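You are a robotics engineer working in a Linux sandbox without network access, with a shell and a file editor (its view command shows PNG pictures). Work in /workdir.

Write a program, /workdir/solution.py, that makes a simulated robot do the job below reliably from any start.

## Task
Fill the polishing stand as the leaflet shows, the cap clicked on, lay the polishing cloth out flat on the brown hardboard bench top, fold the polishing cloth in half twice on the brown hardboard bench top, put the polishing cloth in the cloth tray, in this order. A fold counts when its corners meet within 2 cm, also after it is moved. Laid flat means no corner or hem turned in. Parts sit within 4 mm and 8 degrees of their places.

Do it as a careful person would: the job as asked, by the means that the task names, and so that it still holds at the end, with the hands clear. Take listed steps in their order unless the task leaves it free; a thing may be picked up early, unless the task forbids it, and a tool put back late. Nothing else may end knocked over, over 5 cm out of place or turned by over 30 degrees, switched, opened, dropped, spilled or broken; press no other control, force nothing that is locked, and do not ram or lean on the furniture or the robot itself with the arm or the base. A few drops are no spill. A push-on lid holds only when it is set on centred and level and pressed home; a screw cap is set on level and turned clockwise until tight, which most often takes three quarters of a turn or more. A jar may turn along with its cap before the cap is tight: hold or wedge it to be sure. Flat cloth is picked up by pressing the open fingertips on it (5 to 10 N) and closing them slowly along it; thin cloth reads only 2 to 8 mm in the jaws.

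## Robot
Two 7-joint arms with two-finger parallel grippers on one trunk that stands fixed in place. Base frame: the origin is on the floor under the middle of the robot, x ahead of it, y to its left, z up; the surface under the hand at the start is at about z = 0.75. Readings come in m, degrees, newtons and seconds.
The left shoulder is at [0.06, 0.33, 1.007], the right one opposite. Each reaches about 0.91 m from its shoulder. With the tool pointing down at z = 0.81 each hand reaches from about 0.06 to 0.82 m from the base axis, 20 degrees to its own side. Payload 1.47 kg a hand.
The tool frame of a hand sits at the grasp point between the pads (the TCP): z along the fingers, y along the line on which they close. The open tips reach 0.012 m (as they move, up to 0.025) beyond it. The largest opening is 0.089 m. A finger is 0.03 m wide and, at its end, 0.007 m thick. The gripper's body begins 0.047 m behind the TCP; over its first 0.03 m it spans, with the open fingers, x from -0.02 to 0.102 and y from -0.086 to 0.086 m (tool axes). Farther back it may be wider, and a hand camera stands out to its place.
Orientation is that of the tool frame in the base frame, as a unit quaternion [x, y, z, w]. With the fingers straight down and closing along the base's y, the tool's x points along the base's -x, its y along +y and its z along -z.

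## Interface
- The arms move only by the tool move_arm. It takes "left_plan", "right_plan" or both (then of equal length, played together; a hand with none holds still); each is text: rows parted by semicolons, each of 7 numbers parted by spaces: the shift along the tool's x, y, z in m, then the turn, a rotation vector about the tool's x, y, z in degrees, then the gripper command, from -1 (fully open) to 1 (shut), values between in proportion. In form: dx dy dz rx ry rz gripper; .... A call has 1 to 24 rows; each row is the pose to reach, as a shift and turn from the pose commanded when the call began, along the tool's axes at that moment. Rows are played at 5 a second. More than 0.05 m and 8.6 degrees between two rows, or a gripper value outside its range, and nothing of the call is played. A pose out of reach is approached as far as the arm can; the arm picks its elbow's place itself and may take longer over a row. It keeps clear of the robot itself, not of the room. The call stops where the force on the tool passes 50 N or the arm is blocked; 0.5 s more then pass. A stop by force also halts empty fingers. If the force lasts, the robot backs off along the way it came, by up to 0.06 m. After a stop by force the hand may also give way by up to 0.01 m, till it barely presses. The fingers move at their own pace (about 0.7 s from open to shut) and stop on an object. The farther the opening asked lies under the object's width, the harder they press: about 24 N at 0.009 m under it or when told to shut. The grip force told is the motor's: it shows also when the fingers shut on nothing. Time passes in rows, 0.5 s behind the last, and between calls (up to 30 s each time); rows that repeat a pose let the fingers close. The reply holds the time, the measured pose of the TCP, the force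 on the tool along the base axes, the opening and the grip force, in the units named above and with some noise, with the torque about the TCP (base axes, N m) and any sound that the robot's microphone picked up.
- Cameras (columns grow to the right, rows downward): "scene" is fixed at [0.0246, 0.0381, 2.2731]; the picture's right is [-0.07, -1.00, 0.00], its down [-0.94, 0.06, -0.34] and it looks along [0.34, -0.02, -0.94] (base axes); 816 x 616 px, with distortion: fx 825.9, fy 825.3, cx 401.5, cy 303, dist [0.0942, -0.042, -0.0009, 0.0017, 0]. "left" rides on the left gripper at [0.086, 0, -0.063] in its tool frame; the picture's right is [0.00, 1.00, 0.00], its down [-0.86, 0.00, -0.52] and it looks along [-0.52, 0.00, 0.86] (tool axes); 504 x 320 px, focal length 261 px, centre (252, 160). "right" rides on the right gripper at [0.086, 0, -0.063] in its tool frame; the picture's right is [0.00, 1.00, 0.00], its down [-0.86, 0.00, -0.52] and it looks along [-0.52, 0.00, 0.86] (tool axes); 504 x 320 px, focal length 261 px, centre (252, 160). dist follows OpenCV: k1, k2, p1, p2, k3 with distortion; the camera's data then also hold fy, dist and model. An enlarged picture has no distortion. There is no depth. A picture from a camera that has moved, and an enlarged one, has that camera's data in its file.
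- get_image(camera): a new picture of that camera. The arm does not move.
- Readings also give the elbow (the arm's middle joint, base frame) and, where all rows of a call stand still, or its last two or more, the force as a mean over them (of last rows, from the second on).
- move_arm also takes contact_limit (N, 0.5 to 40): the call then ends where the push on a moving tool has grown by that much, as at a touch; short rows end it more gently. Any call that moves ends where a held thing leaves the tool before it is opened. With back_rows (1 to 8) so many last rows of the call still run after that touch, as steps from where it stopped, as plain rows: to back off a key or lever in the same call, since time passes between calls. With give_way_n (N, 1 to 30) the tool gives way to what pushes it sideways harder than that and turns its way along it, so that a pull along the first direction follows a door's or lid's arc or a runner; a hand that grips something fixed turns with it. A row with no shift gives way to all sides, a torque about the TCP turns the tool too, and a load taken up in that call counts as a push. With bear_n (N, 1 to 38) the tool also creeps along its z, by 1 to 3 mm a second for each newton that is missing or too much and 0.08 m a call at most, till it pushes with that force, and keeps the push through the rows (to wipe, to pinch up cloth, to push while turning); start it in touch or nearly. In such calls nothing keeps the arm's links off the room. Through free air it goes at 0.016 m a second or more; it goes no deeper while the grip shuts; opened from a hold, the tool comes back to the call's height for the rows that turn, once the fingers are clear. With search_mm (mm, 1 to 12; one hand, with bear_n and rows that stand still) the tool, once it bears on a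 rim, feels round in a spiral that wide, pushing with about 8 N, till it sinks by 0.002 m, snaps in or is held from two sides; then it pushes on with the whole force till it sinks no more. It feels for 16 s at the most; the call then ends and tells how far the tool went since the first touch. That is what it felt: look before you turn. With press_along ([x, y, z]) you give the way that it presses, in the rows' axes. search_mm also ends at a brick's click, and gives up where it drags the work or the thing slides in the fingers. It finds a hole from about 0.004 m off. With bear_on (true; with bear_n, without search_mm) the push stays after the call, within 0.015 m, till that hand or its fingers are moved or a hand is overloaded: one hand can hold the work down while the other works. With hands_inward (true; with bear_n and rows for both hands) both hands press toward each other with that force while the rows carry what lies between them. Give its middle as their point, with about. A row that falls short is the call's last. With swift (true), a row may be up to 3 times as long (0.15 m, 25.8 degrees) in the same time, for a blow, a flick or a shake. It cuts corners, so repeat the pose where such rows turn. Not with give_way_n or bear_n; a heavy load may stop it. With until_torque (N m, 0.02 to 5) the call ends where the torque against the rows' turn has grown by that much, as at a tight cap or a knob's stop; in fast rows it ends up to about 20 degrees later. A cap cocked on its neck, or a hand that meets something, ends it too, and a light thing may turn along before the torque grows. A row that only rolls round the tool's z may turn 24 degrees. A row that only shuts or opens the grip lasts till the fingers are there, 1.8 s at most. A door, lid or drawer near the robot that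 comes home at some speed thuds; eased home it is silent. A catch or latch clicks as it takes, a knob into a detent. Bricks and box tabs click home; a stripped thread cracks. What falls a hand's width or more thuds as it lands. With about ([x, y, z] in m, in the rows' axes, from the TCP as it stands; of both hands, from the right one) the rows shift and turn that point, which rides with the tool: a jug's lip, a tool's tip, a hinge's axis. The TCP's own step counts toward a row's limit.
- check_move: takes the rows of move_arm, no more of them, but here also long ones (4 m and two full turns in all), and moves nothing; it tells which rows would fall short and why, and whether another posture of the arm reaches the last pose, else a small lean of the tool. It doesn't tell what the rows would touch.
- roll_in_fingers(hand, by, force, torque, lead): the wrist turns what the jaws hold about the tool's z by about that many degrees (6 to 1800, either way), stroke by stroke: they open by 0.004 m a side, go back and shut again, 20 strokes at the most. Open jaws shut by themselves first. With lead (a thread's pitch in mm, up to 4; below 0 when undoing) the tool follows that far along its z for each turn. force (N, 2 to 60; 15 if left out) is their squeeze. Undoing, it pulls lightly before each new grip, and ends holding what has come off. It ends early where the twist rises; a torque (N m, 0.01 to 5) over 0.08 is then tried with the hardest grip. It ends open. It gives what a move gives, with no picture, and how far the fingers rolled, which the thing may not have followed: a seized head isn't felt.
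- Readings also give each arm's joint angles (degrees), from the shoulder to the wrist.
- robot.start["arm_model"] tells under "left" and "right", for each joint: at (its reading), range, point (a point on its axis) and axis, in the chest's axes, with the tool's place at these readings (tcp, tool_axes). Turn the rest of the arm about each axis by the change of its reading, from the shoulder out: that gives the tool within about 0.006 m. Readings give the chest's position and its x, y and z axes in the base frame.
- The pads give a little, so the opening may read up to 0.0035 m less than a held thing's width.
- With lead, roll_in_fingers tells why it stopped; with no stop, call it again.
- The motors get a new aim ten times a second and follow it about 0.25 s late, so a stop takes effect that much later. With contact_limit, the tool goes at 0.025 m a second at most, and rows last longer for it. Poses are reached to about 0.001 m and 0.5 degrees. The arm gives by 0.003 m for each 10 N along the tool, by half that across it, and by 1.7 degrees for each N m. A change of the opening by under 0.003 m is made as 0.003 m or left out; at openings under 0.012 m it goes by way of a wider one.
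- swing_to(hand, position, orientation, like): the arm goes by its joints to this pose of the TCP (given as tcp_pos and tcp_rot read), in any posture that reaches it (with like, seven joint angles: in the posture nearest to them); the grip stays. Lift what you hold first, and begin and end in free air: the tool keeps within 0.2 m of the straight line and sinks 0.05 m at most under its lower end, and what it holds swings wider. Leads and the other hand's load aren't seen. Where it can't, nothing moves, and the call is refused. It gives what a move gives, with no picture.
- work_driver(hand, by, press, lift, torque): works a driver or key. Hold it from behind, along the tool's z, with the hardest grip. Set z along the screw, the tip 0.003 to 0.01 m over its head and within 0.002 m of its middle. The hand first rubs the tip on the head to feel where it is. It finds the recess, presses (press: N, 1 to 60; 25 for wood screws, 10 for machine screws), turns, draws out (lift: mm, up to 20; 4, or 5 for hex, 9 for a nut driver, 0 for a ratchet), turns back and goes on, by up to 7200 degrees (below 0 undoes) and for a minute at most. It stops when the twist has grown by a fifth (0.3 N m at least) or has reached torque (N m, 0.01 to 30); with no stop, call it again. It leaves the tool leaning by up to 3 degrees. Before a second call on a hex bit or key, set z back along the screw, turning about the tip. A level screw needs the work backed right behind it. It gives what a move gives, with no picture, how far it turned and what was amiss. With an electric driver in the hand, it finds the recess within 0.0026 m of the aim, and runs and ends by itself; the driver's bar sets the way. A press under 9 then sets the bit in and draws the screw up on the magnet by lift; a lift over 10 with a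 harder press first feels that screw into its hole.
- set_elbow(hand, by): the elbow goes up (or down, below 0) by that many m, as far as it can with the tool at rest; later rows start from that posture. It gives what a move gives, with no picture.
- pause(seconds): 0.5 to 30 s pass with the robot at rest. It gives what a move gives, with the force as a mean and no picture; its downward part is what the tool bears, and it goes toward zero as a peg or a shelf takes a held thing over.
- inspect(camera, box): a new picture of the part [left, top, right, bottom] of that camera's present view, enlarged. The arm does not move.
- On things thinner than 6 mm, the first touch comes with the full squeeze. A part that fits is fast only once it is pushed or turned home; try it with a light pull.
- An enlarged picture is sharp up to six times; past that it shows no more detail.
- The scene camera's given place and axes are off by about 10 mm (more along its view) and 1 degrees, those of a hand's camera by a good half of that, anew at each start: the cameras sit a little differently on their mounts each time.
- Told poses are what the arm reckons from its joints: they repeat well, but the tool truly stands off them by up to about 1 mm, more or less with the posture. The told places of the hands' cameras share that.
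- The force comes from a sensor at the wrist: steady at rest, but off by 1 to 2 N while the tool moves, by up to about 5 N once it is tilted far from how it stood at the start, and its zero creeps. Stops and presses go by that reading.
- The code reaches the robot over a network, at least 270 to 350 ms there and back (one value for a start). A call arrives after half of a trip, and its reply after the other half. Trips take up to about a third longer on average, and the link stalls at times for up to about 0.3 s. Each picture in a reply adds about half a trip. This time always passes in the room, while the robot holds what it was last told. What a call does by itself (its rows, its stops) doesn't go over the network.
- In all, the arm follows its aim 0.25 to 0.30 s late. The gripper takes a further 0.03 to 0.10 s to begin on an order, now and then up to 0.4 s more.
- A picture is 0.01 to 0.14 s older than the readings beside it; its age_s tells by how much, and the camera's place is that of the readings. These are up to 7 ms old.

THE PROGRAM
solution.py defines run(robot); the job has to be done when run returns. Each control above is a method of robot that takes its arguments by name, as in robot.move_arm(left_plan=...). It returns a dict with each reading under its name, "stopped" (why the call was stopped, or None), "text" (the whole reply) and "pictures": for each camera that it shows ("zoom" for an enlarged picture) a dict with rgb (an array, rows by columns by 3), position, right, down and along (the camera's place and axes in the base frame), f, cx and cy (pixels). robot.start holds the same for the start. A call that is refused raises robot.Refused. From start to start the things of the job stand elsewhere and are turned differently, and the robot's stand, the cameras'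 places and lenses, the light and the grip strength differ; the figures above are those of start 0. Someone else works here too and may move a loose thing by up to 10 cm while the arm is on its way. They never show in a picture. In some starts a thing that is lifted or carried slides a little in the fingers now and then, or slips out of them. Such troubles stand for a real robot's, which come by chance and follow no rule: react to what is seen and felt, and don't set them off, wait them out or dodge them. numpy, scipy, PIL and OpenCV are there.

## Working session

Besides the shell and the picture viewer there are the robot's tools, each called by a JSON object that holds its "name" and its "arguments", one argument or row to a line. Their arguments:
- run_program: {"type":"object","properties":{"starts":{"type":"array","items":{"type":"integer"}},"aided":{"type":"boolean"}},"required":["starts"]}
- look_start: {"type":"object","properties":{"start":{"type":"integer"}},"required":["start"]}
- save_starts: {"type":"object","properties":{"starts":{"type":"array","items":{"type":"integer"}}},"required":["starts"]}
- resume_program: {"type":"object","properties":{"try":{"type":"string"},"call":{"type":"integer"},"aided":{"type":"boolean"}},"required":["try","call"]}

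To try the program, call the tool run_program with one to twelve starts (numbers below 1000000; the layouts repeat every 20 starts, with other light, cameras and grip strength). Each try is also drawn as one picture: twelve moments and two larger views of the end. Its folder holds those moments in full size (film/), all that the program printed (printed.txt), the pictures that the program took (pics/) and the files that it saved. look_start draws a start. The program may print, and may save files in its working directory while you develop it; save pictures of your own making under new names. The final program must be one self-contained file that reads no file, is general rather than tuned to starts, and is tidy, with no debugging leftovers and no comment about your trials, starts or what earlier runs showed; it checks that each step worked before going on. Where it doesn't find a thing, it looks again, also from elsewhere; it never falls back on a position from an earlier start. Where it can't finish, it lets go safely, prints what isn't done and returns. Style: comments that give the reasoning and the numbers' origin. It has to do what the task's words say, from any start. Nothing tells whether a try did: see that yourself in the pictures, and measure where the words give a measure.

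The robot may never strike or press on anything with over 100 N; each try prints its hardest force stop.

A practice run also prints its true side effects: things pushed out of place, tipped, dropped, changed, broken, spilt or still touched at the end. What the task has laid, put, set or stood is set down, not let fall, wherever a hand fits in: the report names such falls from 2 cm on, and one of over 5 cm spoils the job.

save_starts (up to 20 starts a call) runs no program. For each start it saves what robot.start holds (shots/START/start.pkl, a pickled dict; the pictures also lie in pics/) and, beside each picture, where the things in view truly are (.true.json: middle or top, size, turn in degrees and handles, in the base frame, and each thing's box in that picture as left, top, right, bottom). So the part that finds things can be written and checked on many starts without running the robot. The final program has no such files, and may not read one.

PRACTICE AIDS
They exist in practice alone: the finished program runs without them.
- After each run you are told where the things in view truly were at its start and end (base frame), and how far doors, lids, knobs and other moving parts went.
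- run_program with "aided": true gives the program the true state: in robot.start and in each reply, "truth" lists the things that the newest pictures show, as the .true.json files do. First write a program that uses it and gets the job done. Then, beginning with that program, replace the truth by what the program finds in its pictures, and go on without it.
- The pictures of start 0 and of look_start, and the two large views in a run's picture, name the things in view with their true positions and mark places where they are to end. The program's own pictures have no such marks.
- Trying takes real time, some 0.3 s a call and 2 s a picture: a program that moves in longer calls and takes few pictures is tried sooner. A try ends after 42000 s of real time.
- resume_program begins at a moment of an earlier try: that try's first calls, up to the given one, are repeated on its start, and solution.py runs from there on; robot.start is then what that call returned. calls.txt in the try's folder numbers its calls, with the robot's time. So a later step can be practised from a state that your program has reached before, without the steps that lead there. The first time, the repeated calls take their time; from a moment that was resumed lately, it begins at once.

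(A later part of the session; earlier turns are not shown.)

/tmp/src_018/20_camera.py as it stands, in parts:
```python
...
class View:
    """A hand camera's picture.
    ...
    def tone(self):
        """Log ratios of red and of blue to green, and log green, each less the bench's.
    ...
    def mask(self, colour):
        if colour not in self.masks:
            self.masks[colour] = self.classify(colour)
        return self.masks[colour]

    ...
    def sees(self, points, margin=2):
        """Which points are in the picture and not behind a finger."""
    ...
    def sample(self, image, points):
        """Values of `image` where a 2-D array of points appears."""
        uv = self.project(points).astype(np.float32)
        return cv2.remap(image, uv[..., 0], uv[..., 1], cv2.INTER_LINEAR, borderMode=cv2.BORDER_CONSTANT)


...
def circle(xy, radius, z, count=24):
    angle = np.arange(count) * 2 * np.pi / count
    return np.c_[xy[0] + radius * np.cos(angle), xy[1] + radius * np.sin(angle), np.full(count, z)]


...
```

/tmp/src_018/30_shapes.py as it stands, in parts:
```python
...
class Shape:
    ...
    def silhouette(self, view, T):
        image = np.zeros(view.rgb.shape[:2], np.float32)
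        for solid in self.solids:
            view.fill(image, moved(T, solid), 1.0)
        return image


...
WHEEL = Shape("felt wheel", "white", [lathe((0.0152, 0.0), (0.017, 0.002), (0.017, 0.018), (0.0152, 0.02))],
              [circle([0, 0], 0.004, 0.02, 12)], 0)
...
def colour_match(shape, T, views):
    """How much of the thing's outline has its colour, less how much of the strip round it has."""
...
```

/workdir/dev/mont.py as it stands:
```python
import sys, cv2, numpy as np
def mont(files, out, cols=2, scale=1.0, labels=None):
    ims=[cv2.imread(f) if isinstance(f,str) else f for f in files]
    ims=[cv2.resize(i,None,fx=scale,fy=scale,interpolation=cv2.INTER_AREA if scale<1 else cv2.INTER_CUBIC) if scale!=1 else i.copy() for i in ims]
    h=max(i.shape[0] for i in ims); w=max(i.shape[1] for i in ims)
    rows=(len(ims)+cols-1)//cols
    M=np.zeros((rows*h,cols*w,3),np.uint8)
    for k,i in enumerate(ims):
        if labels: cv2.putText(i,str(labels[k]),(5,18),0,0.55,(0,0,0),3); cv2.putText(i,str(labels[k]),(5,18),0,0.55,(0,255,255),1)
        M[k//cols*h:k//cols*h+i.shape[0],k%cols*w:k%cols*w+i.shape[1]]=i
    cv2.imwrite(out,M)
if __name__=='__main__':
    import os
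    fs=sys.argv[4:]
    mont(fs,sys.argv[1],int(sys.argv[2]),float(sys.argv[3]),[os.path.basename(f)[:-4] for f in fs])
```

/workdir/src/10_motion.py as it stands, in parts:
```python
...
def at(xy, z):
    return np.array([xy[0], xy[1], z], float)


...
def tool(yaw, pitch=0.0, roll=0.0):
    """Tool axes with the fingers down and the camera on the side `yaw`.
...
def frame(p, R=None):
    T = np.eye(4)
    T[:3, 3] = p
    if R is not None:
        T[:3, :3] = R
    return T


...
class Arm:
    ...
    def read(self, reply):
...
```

View /tmp/m.png

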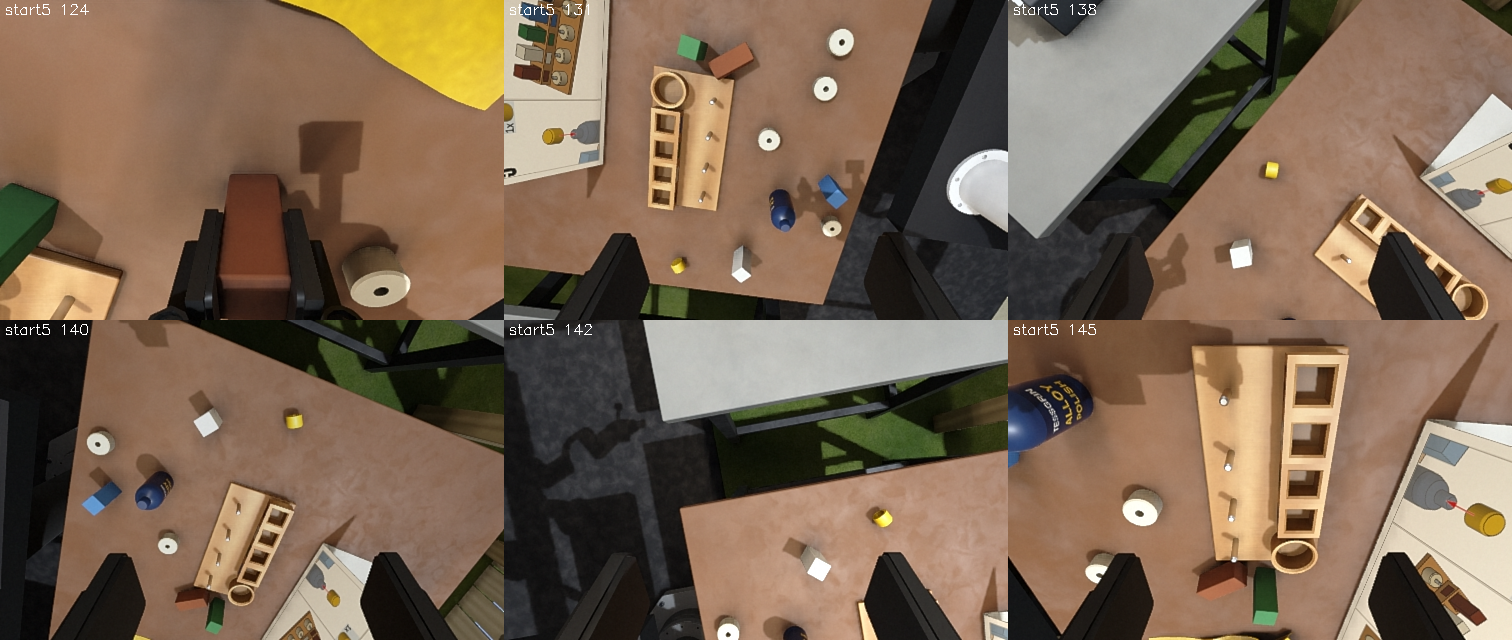

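```bash
cd /workdir && cat > dev/rp.py <<'E'
import sys,pickle,cv2,numpy as np
# rp.py run n n n ... : recorded pictures with the parts' truth
R=pickle.load(open('/workdir/runs/%s/rec.pkl'%sys.argv[1],'rb')); out=[]
for n in map(int,sys.argv[2:]):
    q=min(R,key=lambda q:abs(q['n']-n)); im=np.ascontiguousarray(q['pic']['rgb'][...,::-1]); cv2.putText(im,str(q['n']),(4,14),0,0.5,(255,255,255),1); out.append(im)
while len(out)%3: out.append(0*out[0])
cv2.imwrite('/tmp/m.png',np.vstack([np.hstack(out[k:k+3]) for k in range(0,len(out),3)]))
E
python3 dev/rp.py 018_start5 130 139 141 179 187 189; python3 - <<'E'
import pickle
R=pickle.load(open('/workdir/runs/018_start5/rec.pkl','rb'))
for q in R:
    if q['n'] in (130,139,141,147,151,179,187): print(q['n'],[({k:v for k,v in t.items() if k not in('box','name')}) for t in q['truth'] if 'bar' in t['name'] and t['centre'][1]<0.22 and t['centre'][2]<0.775])
E
```

```text
130 [{'centre': [0.533, 0.206, 0.767], 'size': [0.025, 0.025, 0.06], 'yaw': -90.0, 'tilt': 84, 'foot_top_z': [0.75, 0.784]}]
139 [{'centre': [0.48, 0.16, 0.762], 'size': [0.025, 0.025, 0.06], 'yaw': -107.0, 'tilt': 90, 'foot_top_z': [0.75, 0.775]}]
141 [{'centre': [0.48, 0.16, 0.762], 'size': [0.025, 0.025, 0.06], 'yaw': -107.0, 'tilt': 90, 'foot_top_z': [0.75, 0.775]}]
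147 [{'centre': [0.574, 0.124, 0.762], 'size': [0.025, 0.025, 0.06], 'yaw': -103.0, 'tilt': 90, 'foot_top_z': [0.75, 0.775]}]
151 [{'centre': [0.574, 0.124, 0.762], 'size': [0.025, 0.025, 0.06], 'yaw': -103.0, 'tilt': 90, 'foot_top_z': [0.75, 0.775]}]
179 [{'centre': [0.574, 0.124, 0.762], 'size': [0.025, 0.025, 0.06], 'yaw': -103.0, 'tilt': 90, 'foot_top_z': [0.75, 0.775]}]
187 [{'centre': [0.48, 0.14, 0.762], 'size': [0.025, 0.025, 0.06], 'yaw': -111.0, 'tilt': 90, 'foot_top_z': [0.75, 0.775]}]
```

View /tmp/m.png

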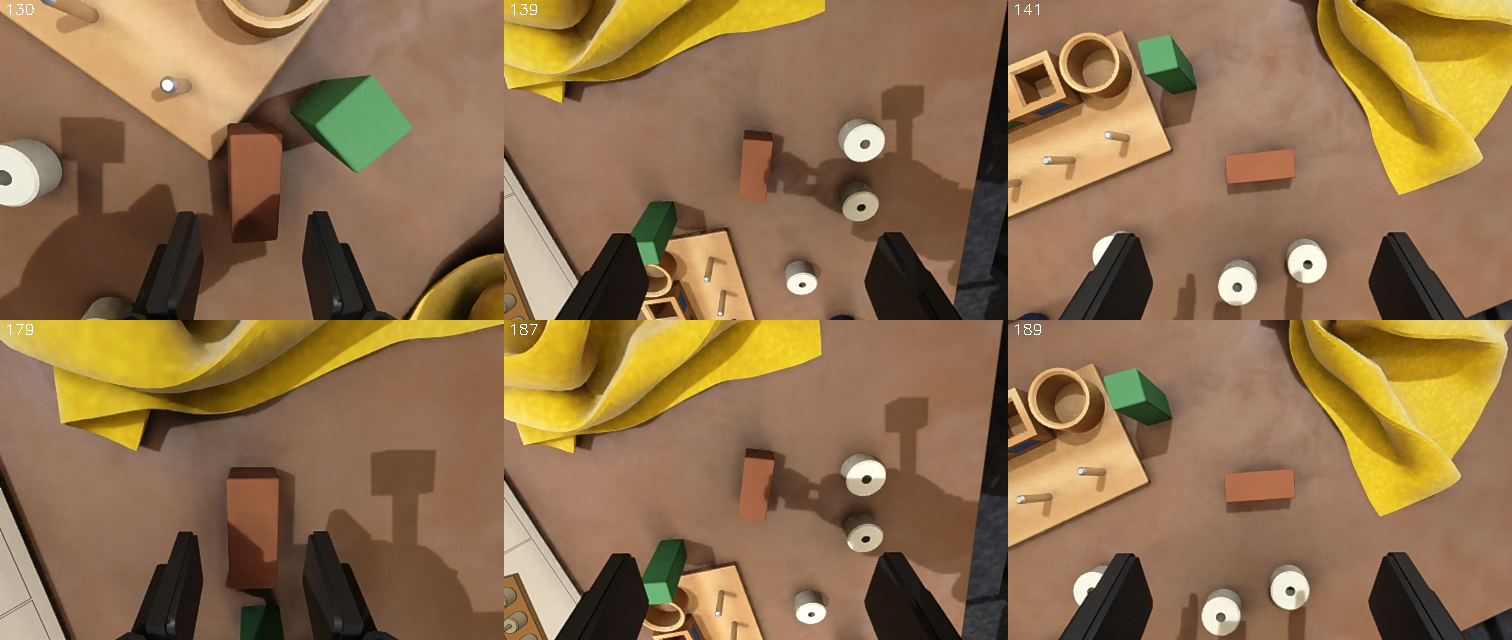

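```bash
cd /workdir && cat dev/load.py && cat > /tmp/tone.py <<'E'
exec(open('/workdir/dev/load.py').read())
import collections
W=collections.defaultdict(list); O=collections.defaultdict(list)
for n in range(12):
    R=pickle.load(open('/workdir/runs/018_start%d/rec.pkl'%n,'rb'))
    for q in R[:75]:
        if q['arm']!='left' or q['bench'] is None: continue
        v=View(q['pic'],q['mount'],q['w'],q['bench'])
        for t in q['truth']:
            if t['name']=='felt wheel' and not t.get('tilt') and t['centre'][2]<0.762:
                P=circle(t['centre'][:2],0.0105,0.77,12)
                if v.sees(P,4).all():
                    T=v.sample(v.tone,P[None])[0]; m=v.sample(v.mask('white'),P[None])[0].mean()
                    W[n].append((*np.median(T,axis=0),m,q['n']))
            if t['name']=='polishing stand':
                P=np.array([at(np.array(t['centre'][:2])+[x,y],0.758) for x in(-0.052,-0.008) for y in(-0.055,0,0.055)])
                s=v.sees(P,4)
                if s.any(): O[n]+=list(v.sample(v.tone,P[s][None])[0])
for n in W:
    A=np.array(W[n]); B=A[A[:,3]<0.5]; o=np.array(O[n])
    print(n,len(A),'lit',np.median(A[:,:3],axis=0).round(2),'missed',len(B),'wood',np.percentile(o[:,0],[10,50]).round(2),np.percentile(o[:,1],[50,90]).round(2))
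    for b in B[:4]: print('      ',b.round(2))
E
python3 /tmp/tone.py
```

```text
import glob,pickle,time,sys,os
sys.path.insert(0,'/workdir/dev')
from mont import mont
for f in sorted(glob.glob('/workdir/src/*.py')): exec(compile(open(f).read(),f,'exec'))
np.set_printoptions(precision=4,suppress=True,linewidth=200)
def things(rec):
    T={}
    for q in rec:
        for t in q['truth']: T[(t['name'],tuple(t.get('centre',t.get('top'))))]=t
    return list(T.values())
0 70 lit [-0.24  0.18  0.49] missed 5 wood [-0.15 -0.08] [-0.06  0.01]
       [-0.16  0.11  0.12  0.47  4.  ]
       [-0.06  0.04  0.04  0.42  6.  ]
       [-0.15 -0.27  0.3   0.36 14.  ]
       [-0.1   0.08  0.14  0.46 14.  ]
1 110 lit [-0.28  0.16  0.71] missed 2 wood [-0.28 -0.04] [-0.1  -0.03]
       [ 0.04  0.11 -2.25  0.   33.  ]
       [ -0.23   0.11  -1.03   0.33 172.  ]
2 88 lit [-0.26  0.17  0.62] missed 4 wood [-0.12 -0.05] [-0.11 -0.05]
       [-0.1  -0.05 -0.37  0.44  6.  ]
       [ -0.24   0.16  -0.98   0.24 126.  ]
       [ -0.28   0.19  -0.74   0.33 141.  ]
       [ -0.2    0.08  -0.72   0.17 171.  ]
3 93 lit [-0.27  0.17  0.63] missed 22 wood [-0.1  -0.06] [-0.1  -0.03]
       [-0.06 -0.51 -0.18  0.28 47.  ]
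       [-0.16 -0.41  0.53  0.   72.  ]
       [-0.09 -0.79  0.35  0.   75.  ]
       [-0.16 -0.44  0.5   0.   85.  ]
4 54 lit [-0.25  0.22  0.49] missed 2 wood [-0.18 -0.12] [-0.04  0.03]
       [-0.2   0.1  -0.8   0.42 98.  ]
       [ -0.19   0.09  -0.94   0.28 129.  ]
5 120 lit [-0.25  0.15  0.69] missed 0 wood [-0.08 -0.04] [-0.11 -0.04]
6 70 lit [-0.29  0.22  0.52] missed 4 wood [-0.25 -0.1 ] [-0.08  0.01]
       [-0.12  0.04 -0.06  0.48  6.  ]
       [-0.1   0.04  0.09  0.42  6.  ]
       [-0.22  0.15 -1.19  0.42 93.  ]
       [ -0.2    0.11  -0.4    0.42 109.  ]
7 46 lit [-0.23  0.12  0.56] missed 8 wood [-0.27 -0.04] [-0.08  0.32]
       [-0.06  0.03  0.08  0.43  8.  ]
       [-0.1   0.02  0.11  0.5  10.  ]
       [ 0.   -0.03 -0.01  0.32 10.  ]
       [-0.09  0.05  0.14  0.48 14.  ]
8 52 lit [-0.27  0.19  0.59] missed 2 wood [-0.15 -0.07] [-0.07 -0.01]
       [ 0.15  0.07 -2.25  0.   32.  ]
       [-0.19  0.11 -0.73  0.17 90.  ]
9 69 lit [-0.27  0.18  0.63] missed 4 wood [-0.12 -0.05] [-0.11  0.01]
       [-0.15  0.02  0.18  0.44 14.  ]
       [ -0.19   0.07  -0.41   0.32 121.  ]
       [ -0.26   0.16  -0.8    0.33 137.  ]
       [ -0.16   0.04  -0.38   0.25 170.  ]
10 103 lit [-0.3  0.2  0.6] missed 2 wood [-0.15 -0.08] [-0.1  -0.02]
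       [ -0.24   0.17  -0.92   0.33 167.  ]
       [ -0.24   0.21  -1.12   0.34 182.  ]
11 67 lit [-0.26  0.16  0.65] missed 3 wood [-0.16 -0.04] [-0.11  0.04]
       [-0.43  0.59 -0.4   0.4  70.  ]
       [ -0.26   0.17  -1.12   0.33 122.  ]
       [ -0.25   0.18  -1.11   0.33 137.  ]
```

```bash
cd /workdir && python3 dev/rp.py 018_start3 47 72 75 85 130 160; sed '/^right mount/,$d' runs/018_start3/log.txt | grep "felt wheel" | grep -v TRUTH | cut -c1-100 | sed -n '1,12p;40,70p'
```

```text
  found felt wheel [0.3116 0.3811 0.7603] 0.89 tilt 0
  found felt wheel [0.433  0.5706 0.7603] 0.88 tilt 0
  found felt wheel [0.3014 0.6373 0.7603] 0.87 tilt 0
  found felt wheel [0.4385 0.2311 0.7603] 0.80 tilt 0
== felt wheel 4 184.9
  refit felt wheel 0.96 [0.3119 0.3817 0.7503] [0.2581 0.5407 0.    ]
  refit felt wheel 0.75 [0.3123 0.3817 0.7503] [0.4247 0.0309 0.    ]
  SABOTAGE felt wheel 16 20 [0.4663 0.5    0.828 ]
  refit felt wheel 0.00 [0.4931 0.5264 0.7568] [-6.3469 -0.1309 -1.5651]
  refit felt wheel 0.03 [0.4999 0.4745 0.7577] [ 0.1587  2.0384 -0.6354]
  refit felt wheel 0.10 [0.4997 0.4197 0.7581] [-0.2516  1.1817 -0.2409]
  refit felt wheel 0.09 [0.5002 0.3677 0.7596] [-0.0497  3.2376  1.3059]
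  refit felt wheel 0.19 [0.302  0.637  0.7503] [-0.0027 -0.3708  0.    ]
  refit felt wheel 0.84 [0.4986 0.5275 0.7593] [ 0.5261 -1.2448  0.5864]
  refit felt wheel 0.83 [0.4971 0.4746 0.7593] [ 1.2283 -1.3896 -0.1013]
  refit felt wheel 0.10 [0.4954 0.4223 0.7599] [-0.0142  2.074   1.5819]
  refit felt wheel 0.10 [0.4931 0.3661 0.7578] [-0.5292 -0.1316 -0.5587]
  found felt wheel [0.3015 0.6374 0.7603] 0.90 tilt 0
  found felt wheel [0.6313 0.3758 0.7877] 0.47 tilt 52
== right felt wheel 511.1
  examined felt wheel [0.6311 0.3751 0.7856] 0.13 tilt 36
  refit felt wheel 0.84 [0.4985 0.5275 0.7593] [-0.0916  0.0154 -0.0337]
  refit felt wheel 0.83 [0.497  0.4747 0.7591] [-0.1134  0.0485 -0.1603]
  refit felt wheel 0.10 [0.4952 0.4225 0.7599] [-0.1424  2.3368  1.5695]
  refit felt wheel 0.10 [0.4936 0.3695 0.7596] [-0.0188  3.2219  1.3278]
  found felt wheel [0.3015 0.6371 0.7603] 0.87 tilt 0
  found felt wheel [0.6451 0.4966 0.7831] 0.40 tilt 85
== right felt wheel 583.6
  examined felt wheel [0.6499 0.4936 0.7794] 0.53 tilt 83
  refit felt wheel 0.25 [0.6389 0.4913 0.7782] [-1.2934 -4.0792  0.    ]
  refit felt wheel 0.85 [0.4986 0.5277 0.7595] [ 0.1396 -0.1066  0.2001]
  refit felt wheel 0.83 [0.4971 0.4748 0.7595] [ 0.1094 -0.0751  0.3822]
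  refit felt wheel 0.10 [0.4953 0.4225 0.76  ] [-0.1768  2.0817  1.7166]
  refit felt wheel 0.09 [0.4931 0.3665 0.7575] [-0.6094  0.0626 -0.7982]
  found felt wheel [0.3018 0.6373 0.7603] 0.74 tilt 0
  found felt wheel [0.8841 0.2515 0.7603] 0.39 tilt 0
== felt wheel 6 656.3
  refit felt wheel 0.90 [0.3017 0.6372 0.7503] [-0.0571 -0.1241  0.    ]
  refit felt wheel 0.26 [0.3016 0.6373 0.7503] [-0.103   0.0761  0.    ]
  refit felt wheel 0.83 [0.4986 0.5275 0.7589] [ 0.0411  0.1244 -0.5936]
  refit felt wheel 0.82 [0.497  0.4746 0.7588] [-0.0983  0.0917 -0.7068]
  refit felt wheel 0.10 [0.4954 0.4223 0.7597] [0.0212 2.1191 1.4249]
  refit felt wheel 0.10 [0.4869 0.3677 0.7586] [-6.7933  1.4548  0.27  ]
```

View /tmp/m.png

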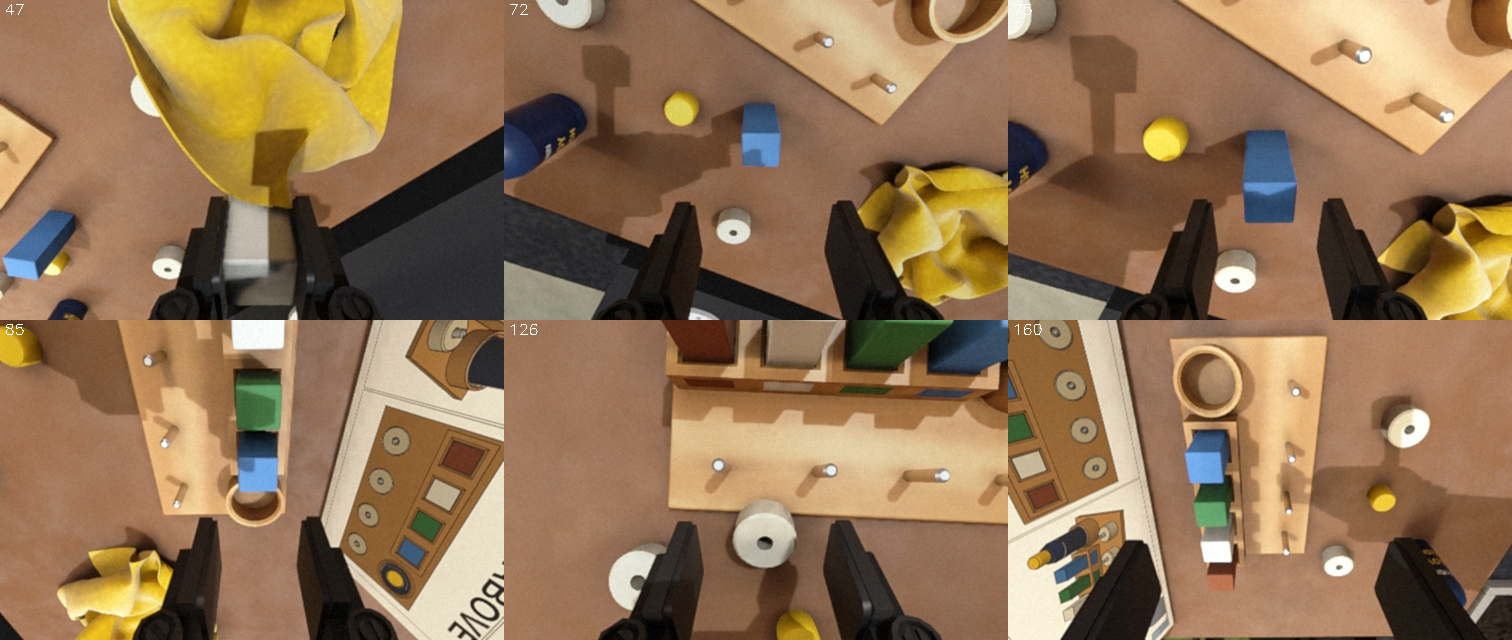

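```bash
cd /workdir && python3 - <<'E'
import pickle
for s in range(12):
    R=pickle.load(open('/workdir/runs/018_start%d/rec.pkl'%s,'rb')); last=None; out=[]
    for q in R:
        if 'tag' in q: break
        for t in q['truth']:
            if t['name']=='polishing cloth' and (last is None or max(abs(a-b) for a,b in zip(last,t['centre']))>0.004): last=t['centre']; out.append((q['n'],last[:2],t['top_z']))
    print(s,out)
R=pickle.load(open('/workdir/runs/018_start3/rec.pkl','rb')); print([q['n'] for q in R][:30])
E
python3 dev/rp.py 018_start3 4 36 40 44 47 50; sed '/^right mount/,$d' runs/018_start3/log.txt | grep -v "found\|TRUTH" | cut -c1-100 | sed -n '5,28p'
```

```text
0 [(4, [0.49, 0.036], 0.813)]
1 [(4, [0.536, 0.006], 0.817)]
2 [(4, [0.411, 0.026], 0.818)]
3 [(4, [0.417, 0.137], 0.813), (47, [0.413, 0.142], 0.877), (50, [0.426, 0.174], 0.803)]
4 [(4, [0.555, 0.031], 0.802)]
5 [(4, [0.559, -0.01], 0.822)]
6 [(4, [0.516, 0.191], 0.806), (283, [0.518, 0.187], 0.807), (502, [0.564, 0.651], 0.799)]
7 [(4, [0.467, 0.185], 0.814)]
8 [(4, [0.531, 0.24], 0.814)]
9 [(4, [0.459, 0.151], 0.813)]
10 [(4, [0.53, -0.023], 0.812)]
11 [(4, [0.62, -0.005], 0.81)]
[4, 6, 8, 10, 12, 14, 16, 18, 20, 22, 24, 27, 30, 32, 37, 39, 42, 45, 47, 50, 55, 57, 60, 63, 65, 70, 72, 75, 78, 80]
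leaflet [0.632 0.292 0.666 0.716]
== brown bar 0 44.5
  refit brown bar 0.79 [0.3756 0.319  0.7503] [-0.4033  0.2691  0.    ]
  refit brown bar 0.88 [0.3758 0.3187 0.7503] [ 0.2417 -0.2754  0.    ]
  down [-0.4393 -0.5397  0.1821]
  held 0.0248 [-0.1  0.  -0.2]
  hold 0.77 [ 0.5079 -0.9231 -0.    ] -2.7881079383656316e-18
  carried None 0.0248 [0.565  0.5357 0.8503]
  hold 0.81 [-0.634   0.1336  0.0582] -1.116153415045594
  base 0.67 [-0.2563  0.1213  0.    ] -0.20843496117828147
  inserted over -0.0000 [ 0.   0.2 -0.2] True
  refit brown bar 0.77 [0.5681 0.536  0.762 ] [1.7222 0.2603 3.6798]
== white bar 1 88.2
  refit white bar 0.73 [0.3711 0.1954 0.7503] [0.4959 0.1304 0.    ]
  refit white bar 0.60 [0.3713 0.1953 0.7503] [ 0.1956 -0.1664  0.    ]
  down [-0.0081 -0.7547  0.3821]
  held 0.0253 [-0.4 -0.4 -0.2]
  hold 0.32 [0.5337 0.     0.    ] 5.44080668297274e-17
   STOP call 46 stopped in row 6 (left hand): the held thing left the tool; the commanded pose is no
  carried stopped in row 6 (left hand): the held thing left the tool; the commanded pose is now the 
  hold 0.37 [-0.4121  0.2342  0.2016] -0.8062485796576884
  carried None 0.0253 [0.5656 0.494  0.8488]
  hold 0.91 [ 0.4082 -0.6756  0.2725] 0.8072936325210592
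  base 0.79 [-0.2302 -0.9582  0.    ] 0.39585945783770904
```

View /tmp/m.png

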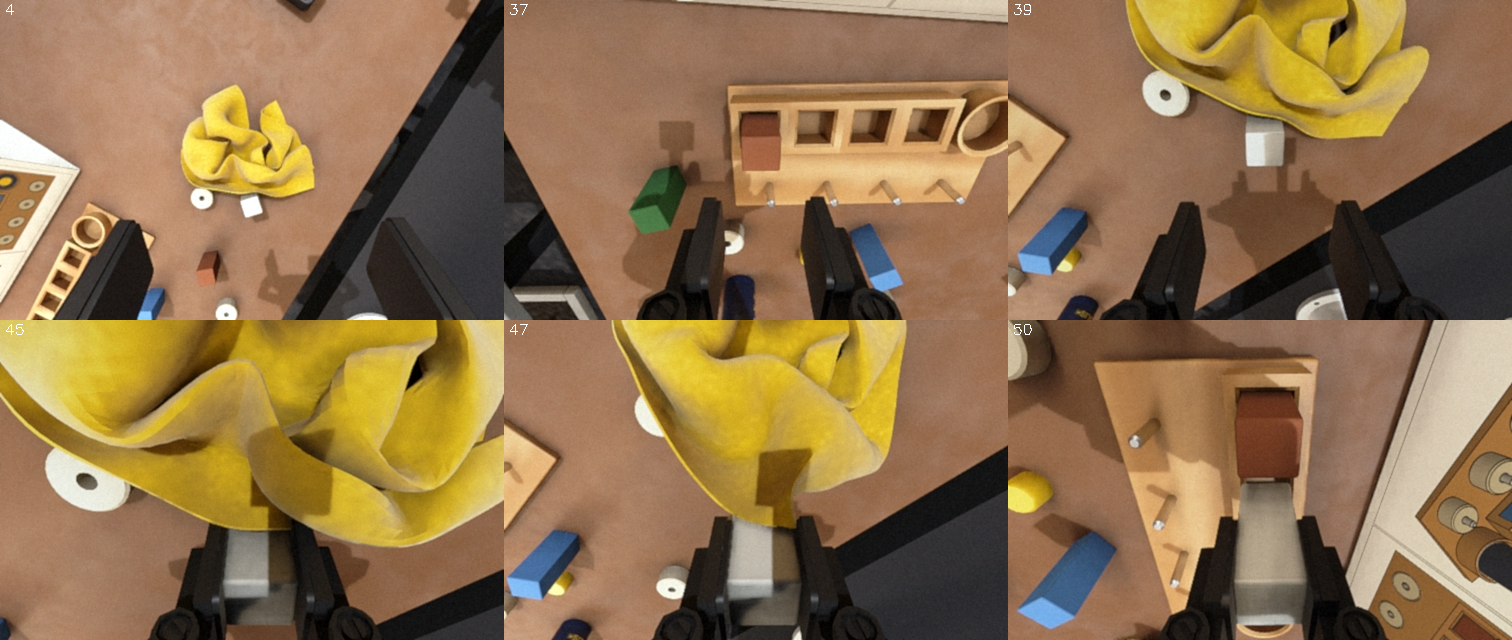

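```bash
cd /workdir && cat > /tmp/tone2.py <<'E'
exec(open('/workdir/dev/load.py').read())
rows=[]
for n in range(12):
    R=pickle.load(open('/workdir/runs/018_start%d/rec.pkl'%n,'rb'))
    for q in R:
        if 'tag' in q: break
        if q['arm']!='left' or q['bench'] is None or q['pic']['position'][2]>0.93: continue
        v=View(q['pic'],q['mount'],q['w'],q['bench'])
        for t in q['truth']:
            if t['name']=='felt wheel' and not t.get('tilt') and t['centre'][2]<0.762 and np.linalg.norm(v.tool[:2,3]-t['centre'][:2])<0.015 and q['w']>0.04:
                T=frame(at(t['centre'][:2],0.75)); m=cv2.erode(WHEEL.silhouette(v,T),np.ones((5,5)))*v.clear>0
                rows.append((n,q['n'],colour_match(WHEEL,T,[v]),*np.percentile(v.tone[m],50,axis=0),*np.percentile(v.tone[m],20,axis=0)))
A=np.array(rows); print(len(A)); print(A[np.argsort(A[:,2])][:14].round(2))
E
python3 /tmp/tone2.py
```

```text
53
[[  3.   198.     0.03  -0.16  -0.     0.35  -0.17  -0.04   0.03]
 [  3.   315.     0.04  -0.16  -0.01   0.33  -0.16  -0.04   0.02]
 [  3.   287.     0.06  -0.16  -0.02   0.31  -0.16  -0.05  -0.  ]
 [  3.   404.     0.06  -0.15  -0.01   0.3   -0.16  -0.05  -0.01]
 [  5.   272.     0.43  -0.17   0.02   0.09  -0.18  -0.01  -0.06]
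 [ 11.    88.     0.61  -0.23   0.11   0.04  -0.25  -0.02  -0.49]
 [  9.   151.     0.65  -0.21   0.09   0.5   -0.21  -0.07  -0.29]
 [  7.    89.     0.71  -0.18   0.03   0.27  -0.19   0.01   0.02]
 [  2.   123.     0.71  -0.23   0.13   0.15  -0.26   0.1   -0.4 ]
 [  3.    90.     0.72  -0.24   0.14   0.17  -0.26   0.1   -0.33]
 [  2.   168.     0.76  -0.19   0.1    0.08  -0.23   0.06  -0.26]
 [  4.   126.     0.76  -0.21   0.1    0.27  -0.22   0.05  -0.34]
 [ 11.   134.     0.76  -0.23   0.12   0.22  -0.24   0.07  -0.22]
 [  1.   169.     0.77  -0.21   0.09   0.16  -0.23   0.05  -0.21]]
```

```bash
cd /workdir && sed '/^right mount/,$d' runs/018_start7/log.txt | sed -n '/SABOTAGE/,$p' | grep "==\|examined\|down\|held\|STOP\|found\|righting" | cut -c1-130 | head -30; python3 - <<'E'
import pickle
R=pickle.load(open('/workdir/runs/018_start7/rec.pkl','rb'))
print([q['n'] for q in R][52:100])
for q in R[60:100:8]: print(q['n'],[({k:v for k,v in t.items() if k not in('box','name','size')}) for t in q['truth'] if 'alloy' in t['name']])
E
```

```text
  found cap [0.4043 0.6245 0.759 ] 0.91 tilt 0
  found bottle [0.5318 0.529  0.7803] 0.43 tilt 26
== right bottle 370.9
  examined bottle [0.5306 0.5258 0.7854] 0.51 tilt 99
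  down [ 0.3541  0.5947 32.7908]
  found cap [0.4044 0.6248 0.759 ] 0.87 tilt 0
  found bottle [0.5335 0.5259 0.7861] 0.43 tilt 94
== right bottle 462.2
  examined bottle [0.5314 0.5262 0.7861] 0.46 tilt 98
  down [ 0.3772  0.08   43.0165]
  found cap [0.4044 0.6244 0.759 ] 0.90 tilt 0
  found bottle [0.526  0.4906 0.7979] 0.41 tilt 23
== right bottle 538.5
  examined bottle [0.5269 0.4907 0.7909] 0.42 tilt 14
  found cap [0.4044 0.6248 0.759 ] 0.87 tilt 0
  found bottle [0.532  0.5295 0.7803] 0.41 tilt 26
== right bottle 634.5
  examined bottle [0.5321 0.5293 0.7809] 0.40 tilt 25
  down [ 0.2435 -0.3307 50.071 ]
  found cap [0.4045 0.6246 0.759 ] 0.85 tilt 0
  found bottle [0.5335 0.5267 0.7875] 0.43 tilt 93
== right bottle 705.4
  examined bottle [0.5314 0.5269 0.7866] 0.44 tilt 96
  down [-0.3745  0.5826 42.7696]
  found cap [0.4044 0.6246 0.759 ] 0.87 tilt 0
  found bottle [0.5256 0.4911 0.7998] 0.40 tilt 22
== right bottle 792.6
  examined bottle [0.5257 0.4918 0.7974] 0.38 tilt 25
  down [ 0.3738  0.9231 31.4814]
  found cap [0.4043 0.6244 0.759 ] 0.89 tilt 0
[153, 157, 159, 161, 163, 165, 167, 169, 171, 173, 175, 179, 181, 183, 187, 192, 194, 196, 198, 200, 202, 204, 206, 208, 210, 214, 216, 218, 222, 227, 229, 231, 233, 235, 237, 239, 241, 243, 245, 247, 249, 251, 255, 259, 261, 263, 265, 267]
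171 [{'centre': [0.529, 0.521, 0.792], 'yaw': -175.0, 'tilt': 88, 'foot_top_z': [0.766, 0.817]}]
194 [{'centre': [0.529, 0.521, 0.792], 'yaw': -175.0, 'tilt': 88, 'foot_top_z': [0.766, 0.817]}]
210 [{'centre': [0.529, 0.521, 0.792], 'yaw': -175.0, 'tilt': 88, 'foot_top_z': [0.766, 0.817]}]
233 [{'centre': [0.529, 0.521, 0.792], 'yaw': -175.0, 'tilt': 88, 'foot_top_z': [0.766, 0.817]}]
249 [{'centre': [0.529, 0.521, 0.792], 'yaw': -175.0, 'tilt': 88, 'foot_top_z': [0.766, 0.817]}]
```

```bash
cd /workdir && wc -l src/*.py exp/*.py && cat src/90_run.py
```

```text
   441 src/10_motion.py
   301 src/20_camera.py
   268 src/30_shapes.py
    63 src/35_bench.py
   221 src/40_kit.py
   373 src/42_fill.py
   140 src/50_outline.py
   178 src/60_hands.py
   181 src/70_cloth.py
   252 src/72_flatten.py
    94 src/74_fold.py
    75 src/76_stow.py
    74 src/90_run.py
    11 exp/a1.py
   166 exp/c1.py
   112 exp/c2.py
    43 exp/e1.py
    30 exp/e2.py
    24 exp/e3.py
    32 exp/e4.py
    41 exp/e5.py
    22 exp/lib1.py
    89 exp/lib2.py
    59 exp/lib3.py
    24 exp/lib4.py
    19 exp/r1.py
    22 exp/r2.py
    29 exp/r3.py
    27 exp/r4.py
    37 exp/r5.py
    46 exp/r6.py
    48 exp/r7.py
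    88 exp/w1.py
  3630 total
# ----------------------------------------------------------------------------
# The job
# ----------------------------------------------------------------------------


def fold_twice(place, folder, outline):
    """Fold the flat cloth twice; returns its outline then, or None if it has to be laid out anew."""
    for times, fold in ((1, FIRST), (2, SECOND)):
        for _ in range(4):
            folder.fold(outline, fold)
            outline = place.look()
            # A pinch that has missed leaves the cloth as it was.
            if not (outline.is_flat(0.011) if times == 1 else outline.is_folded(1)):
                break
        if not outline.is_folded(times):
            return None
    return outline


def put_away(place, crease):
    """Put the folded cloth in the tray; False if it has come unfolded or lies on the wall."""
    for _ in range(4):
        place.look_at_tray()
        outline = place.look()
        if not outline.is_folded(2):
            break
        if Stower(place).stow(outline, crease):
            outline = place.look_at_tray()
            return outline.is_folded(2) and place.beyond_tray(outline.points).max() < 0.006
    return False


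def do_cloth(place, steps):
    """Lay out, fold and put away; whatever goes wrong on the way, it is begun again from the flat cloth."""
    spreader, folder = Spreader(place), Folder(place)
    for _ in range(4):
        steps[:] = ["laying the cloth flat", "folding it", "putting it in the tray"]
        outline = spreader.flatten()
        del steps[0]
        if fold_twice(place, folder, outline):
            del steps[0]
            if put_away(place, folder.crease):
                del steps[0]
                return
    raise Trouble("the cloth does not stay folded")


def clear_hands(rig):
    """Set down whatever a hand still holds, and take both up out of the way."""
    for arm in rig.arms:
        if arm.grip < 0.002 < arm.width:
            rig.go(arm, at(arm.p, BENCH_HEIGHT), step=0.005, contact_limit=3)
            rig.set_grip(arm, min(arm.width + 0.02, OPEN), 2)
        rig.go(arm, arm.drawn_in(at(arm.p, max(arm.p[2], BENCH_HEIGHT + 0.2)), arm.R), step=0.02)
    for arm in rig.arms:
        rig.park(arm)


def run(robot):
    rig, bench = Rig(robot), Bench()
    steps = ["filling the stand", "laying the cloth flat", "folding it", "putting it in the tray"]
    try:
        rig.swing(rig.right, at(rig.right.shoulder + [0.29, -0.02], 1.1), tool(0))
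        kit = Kit(rig, bench)
        kit.begin()
        Filler(kit).fill()
        kit.cloth = np.zeros((0, 3))
        place = Workplace(rig, bench, kit.stand, kit.obstacles(None))
        del steps[0]
        place.begin()
        do_cloth(place, steps)
    except (Trouble, robot.Refused) as trouble:
        print("Stopped because %s. Not done: %s." % (trouble, ", ".join(steps)))
    clear_hands(rig)
```

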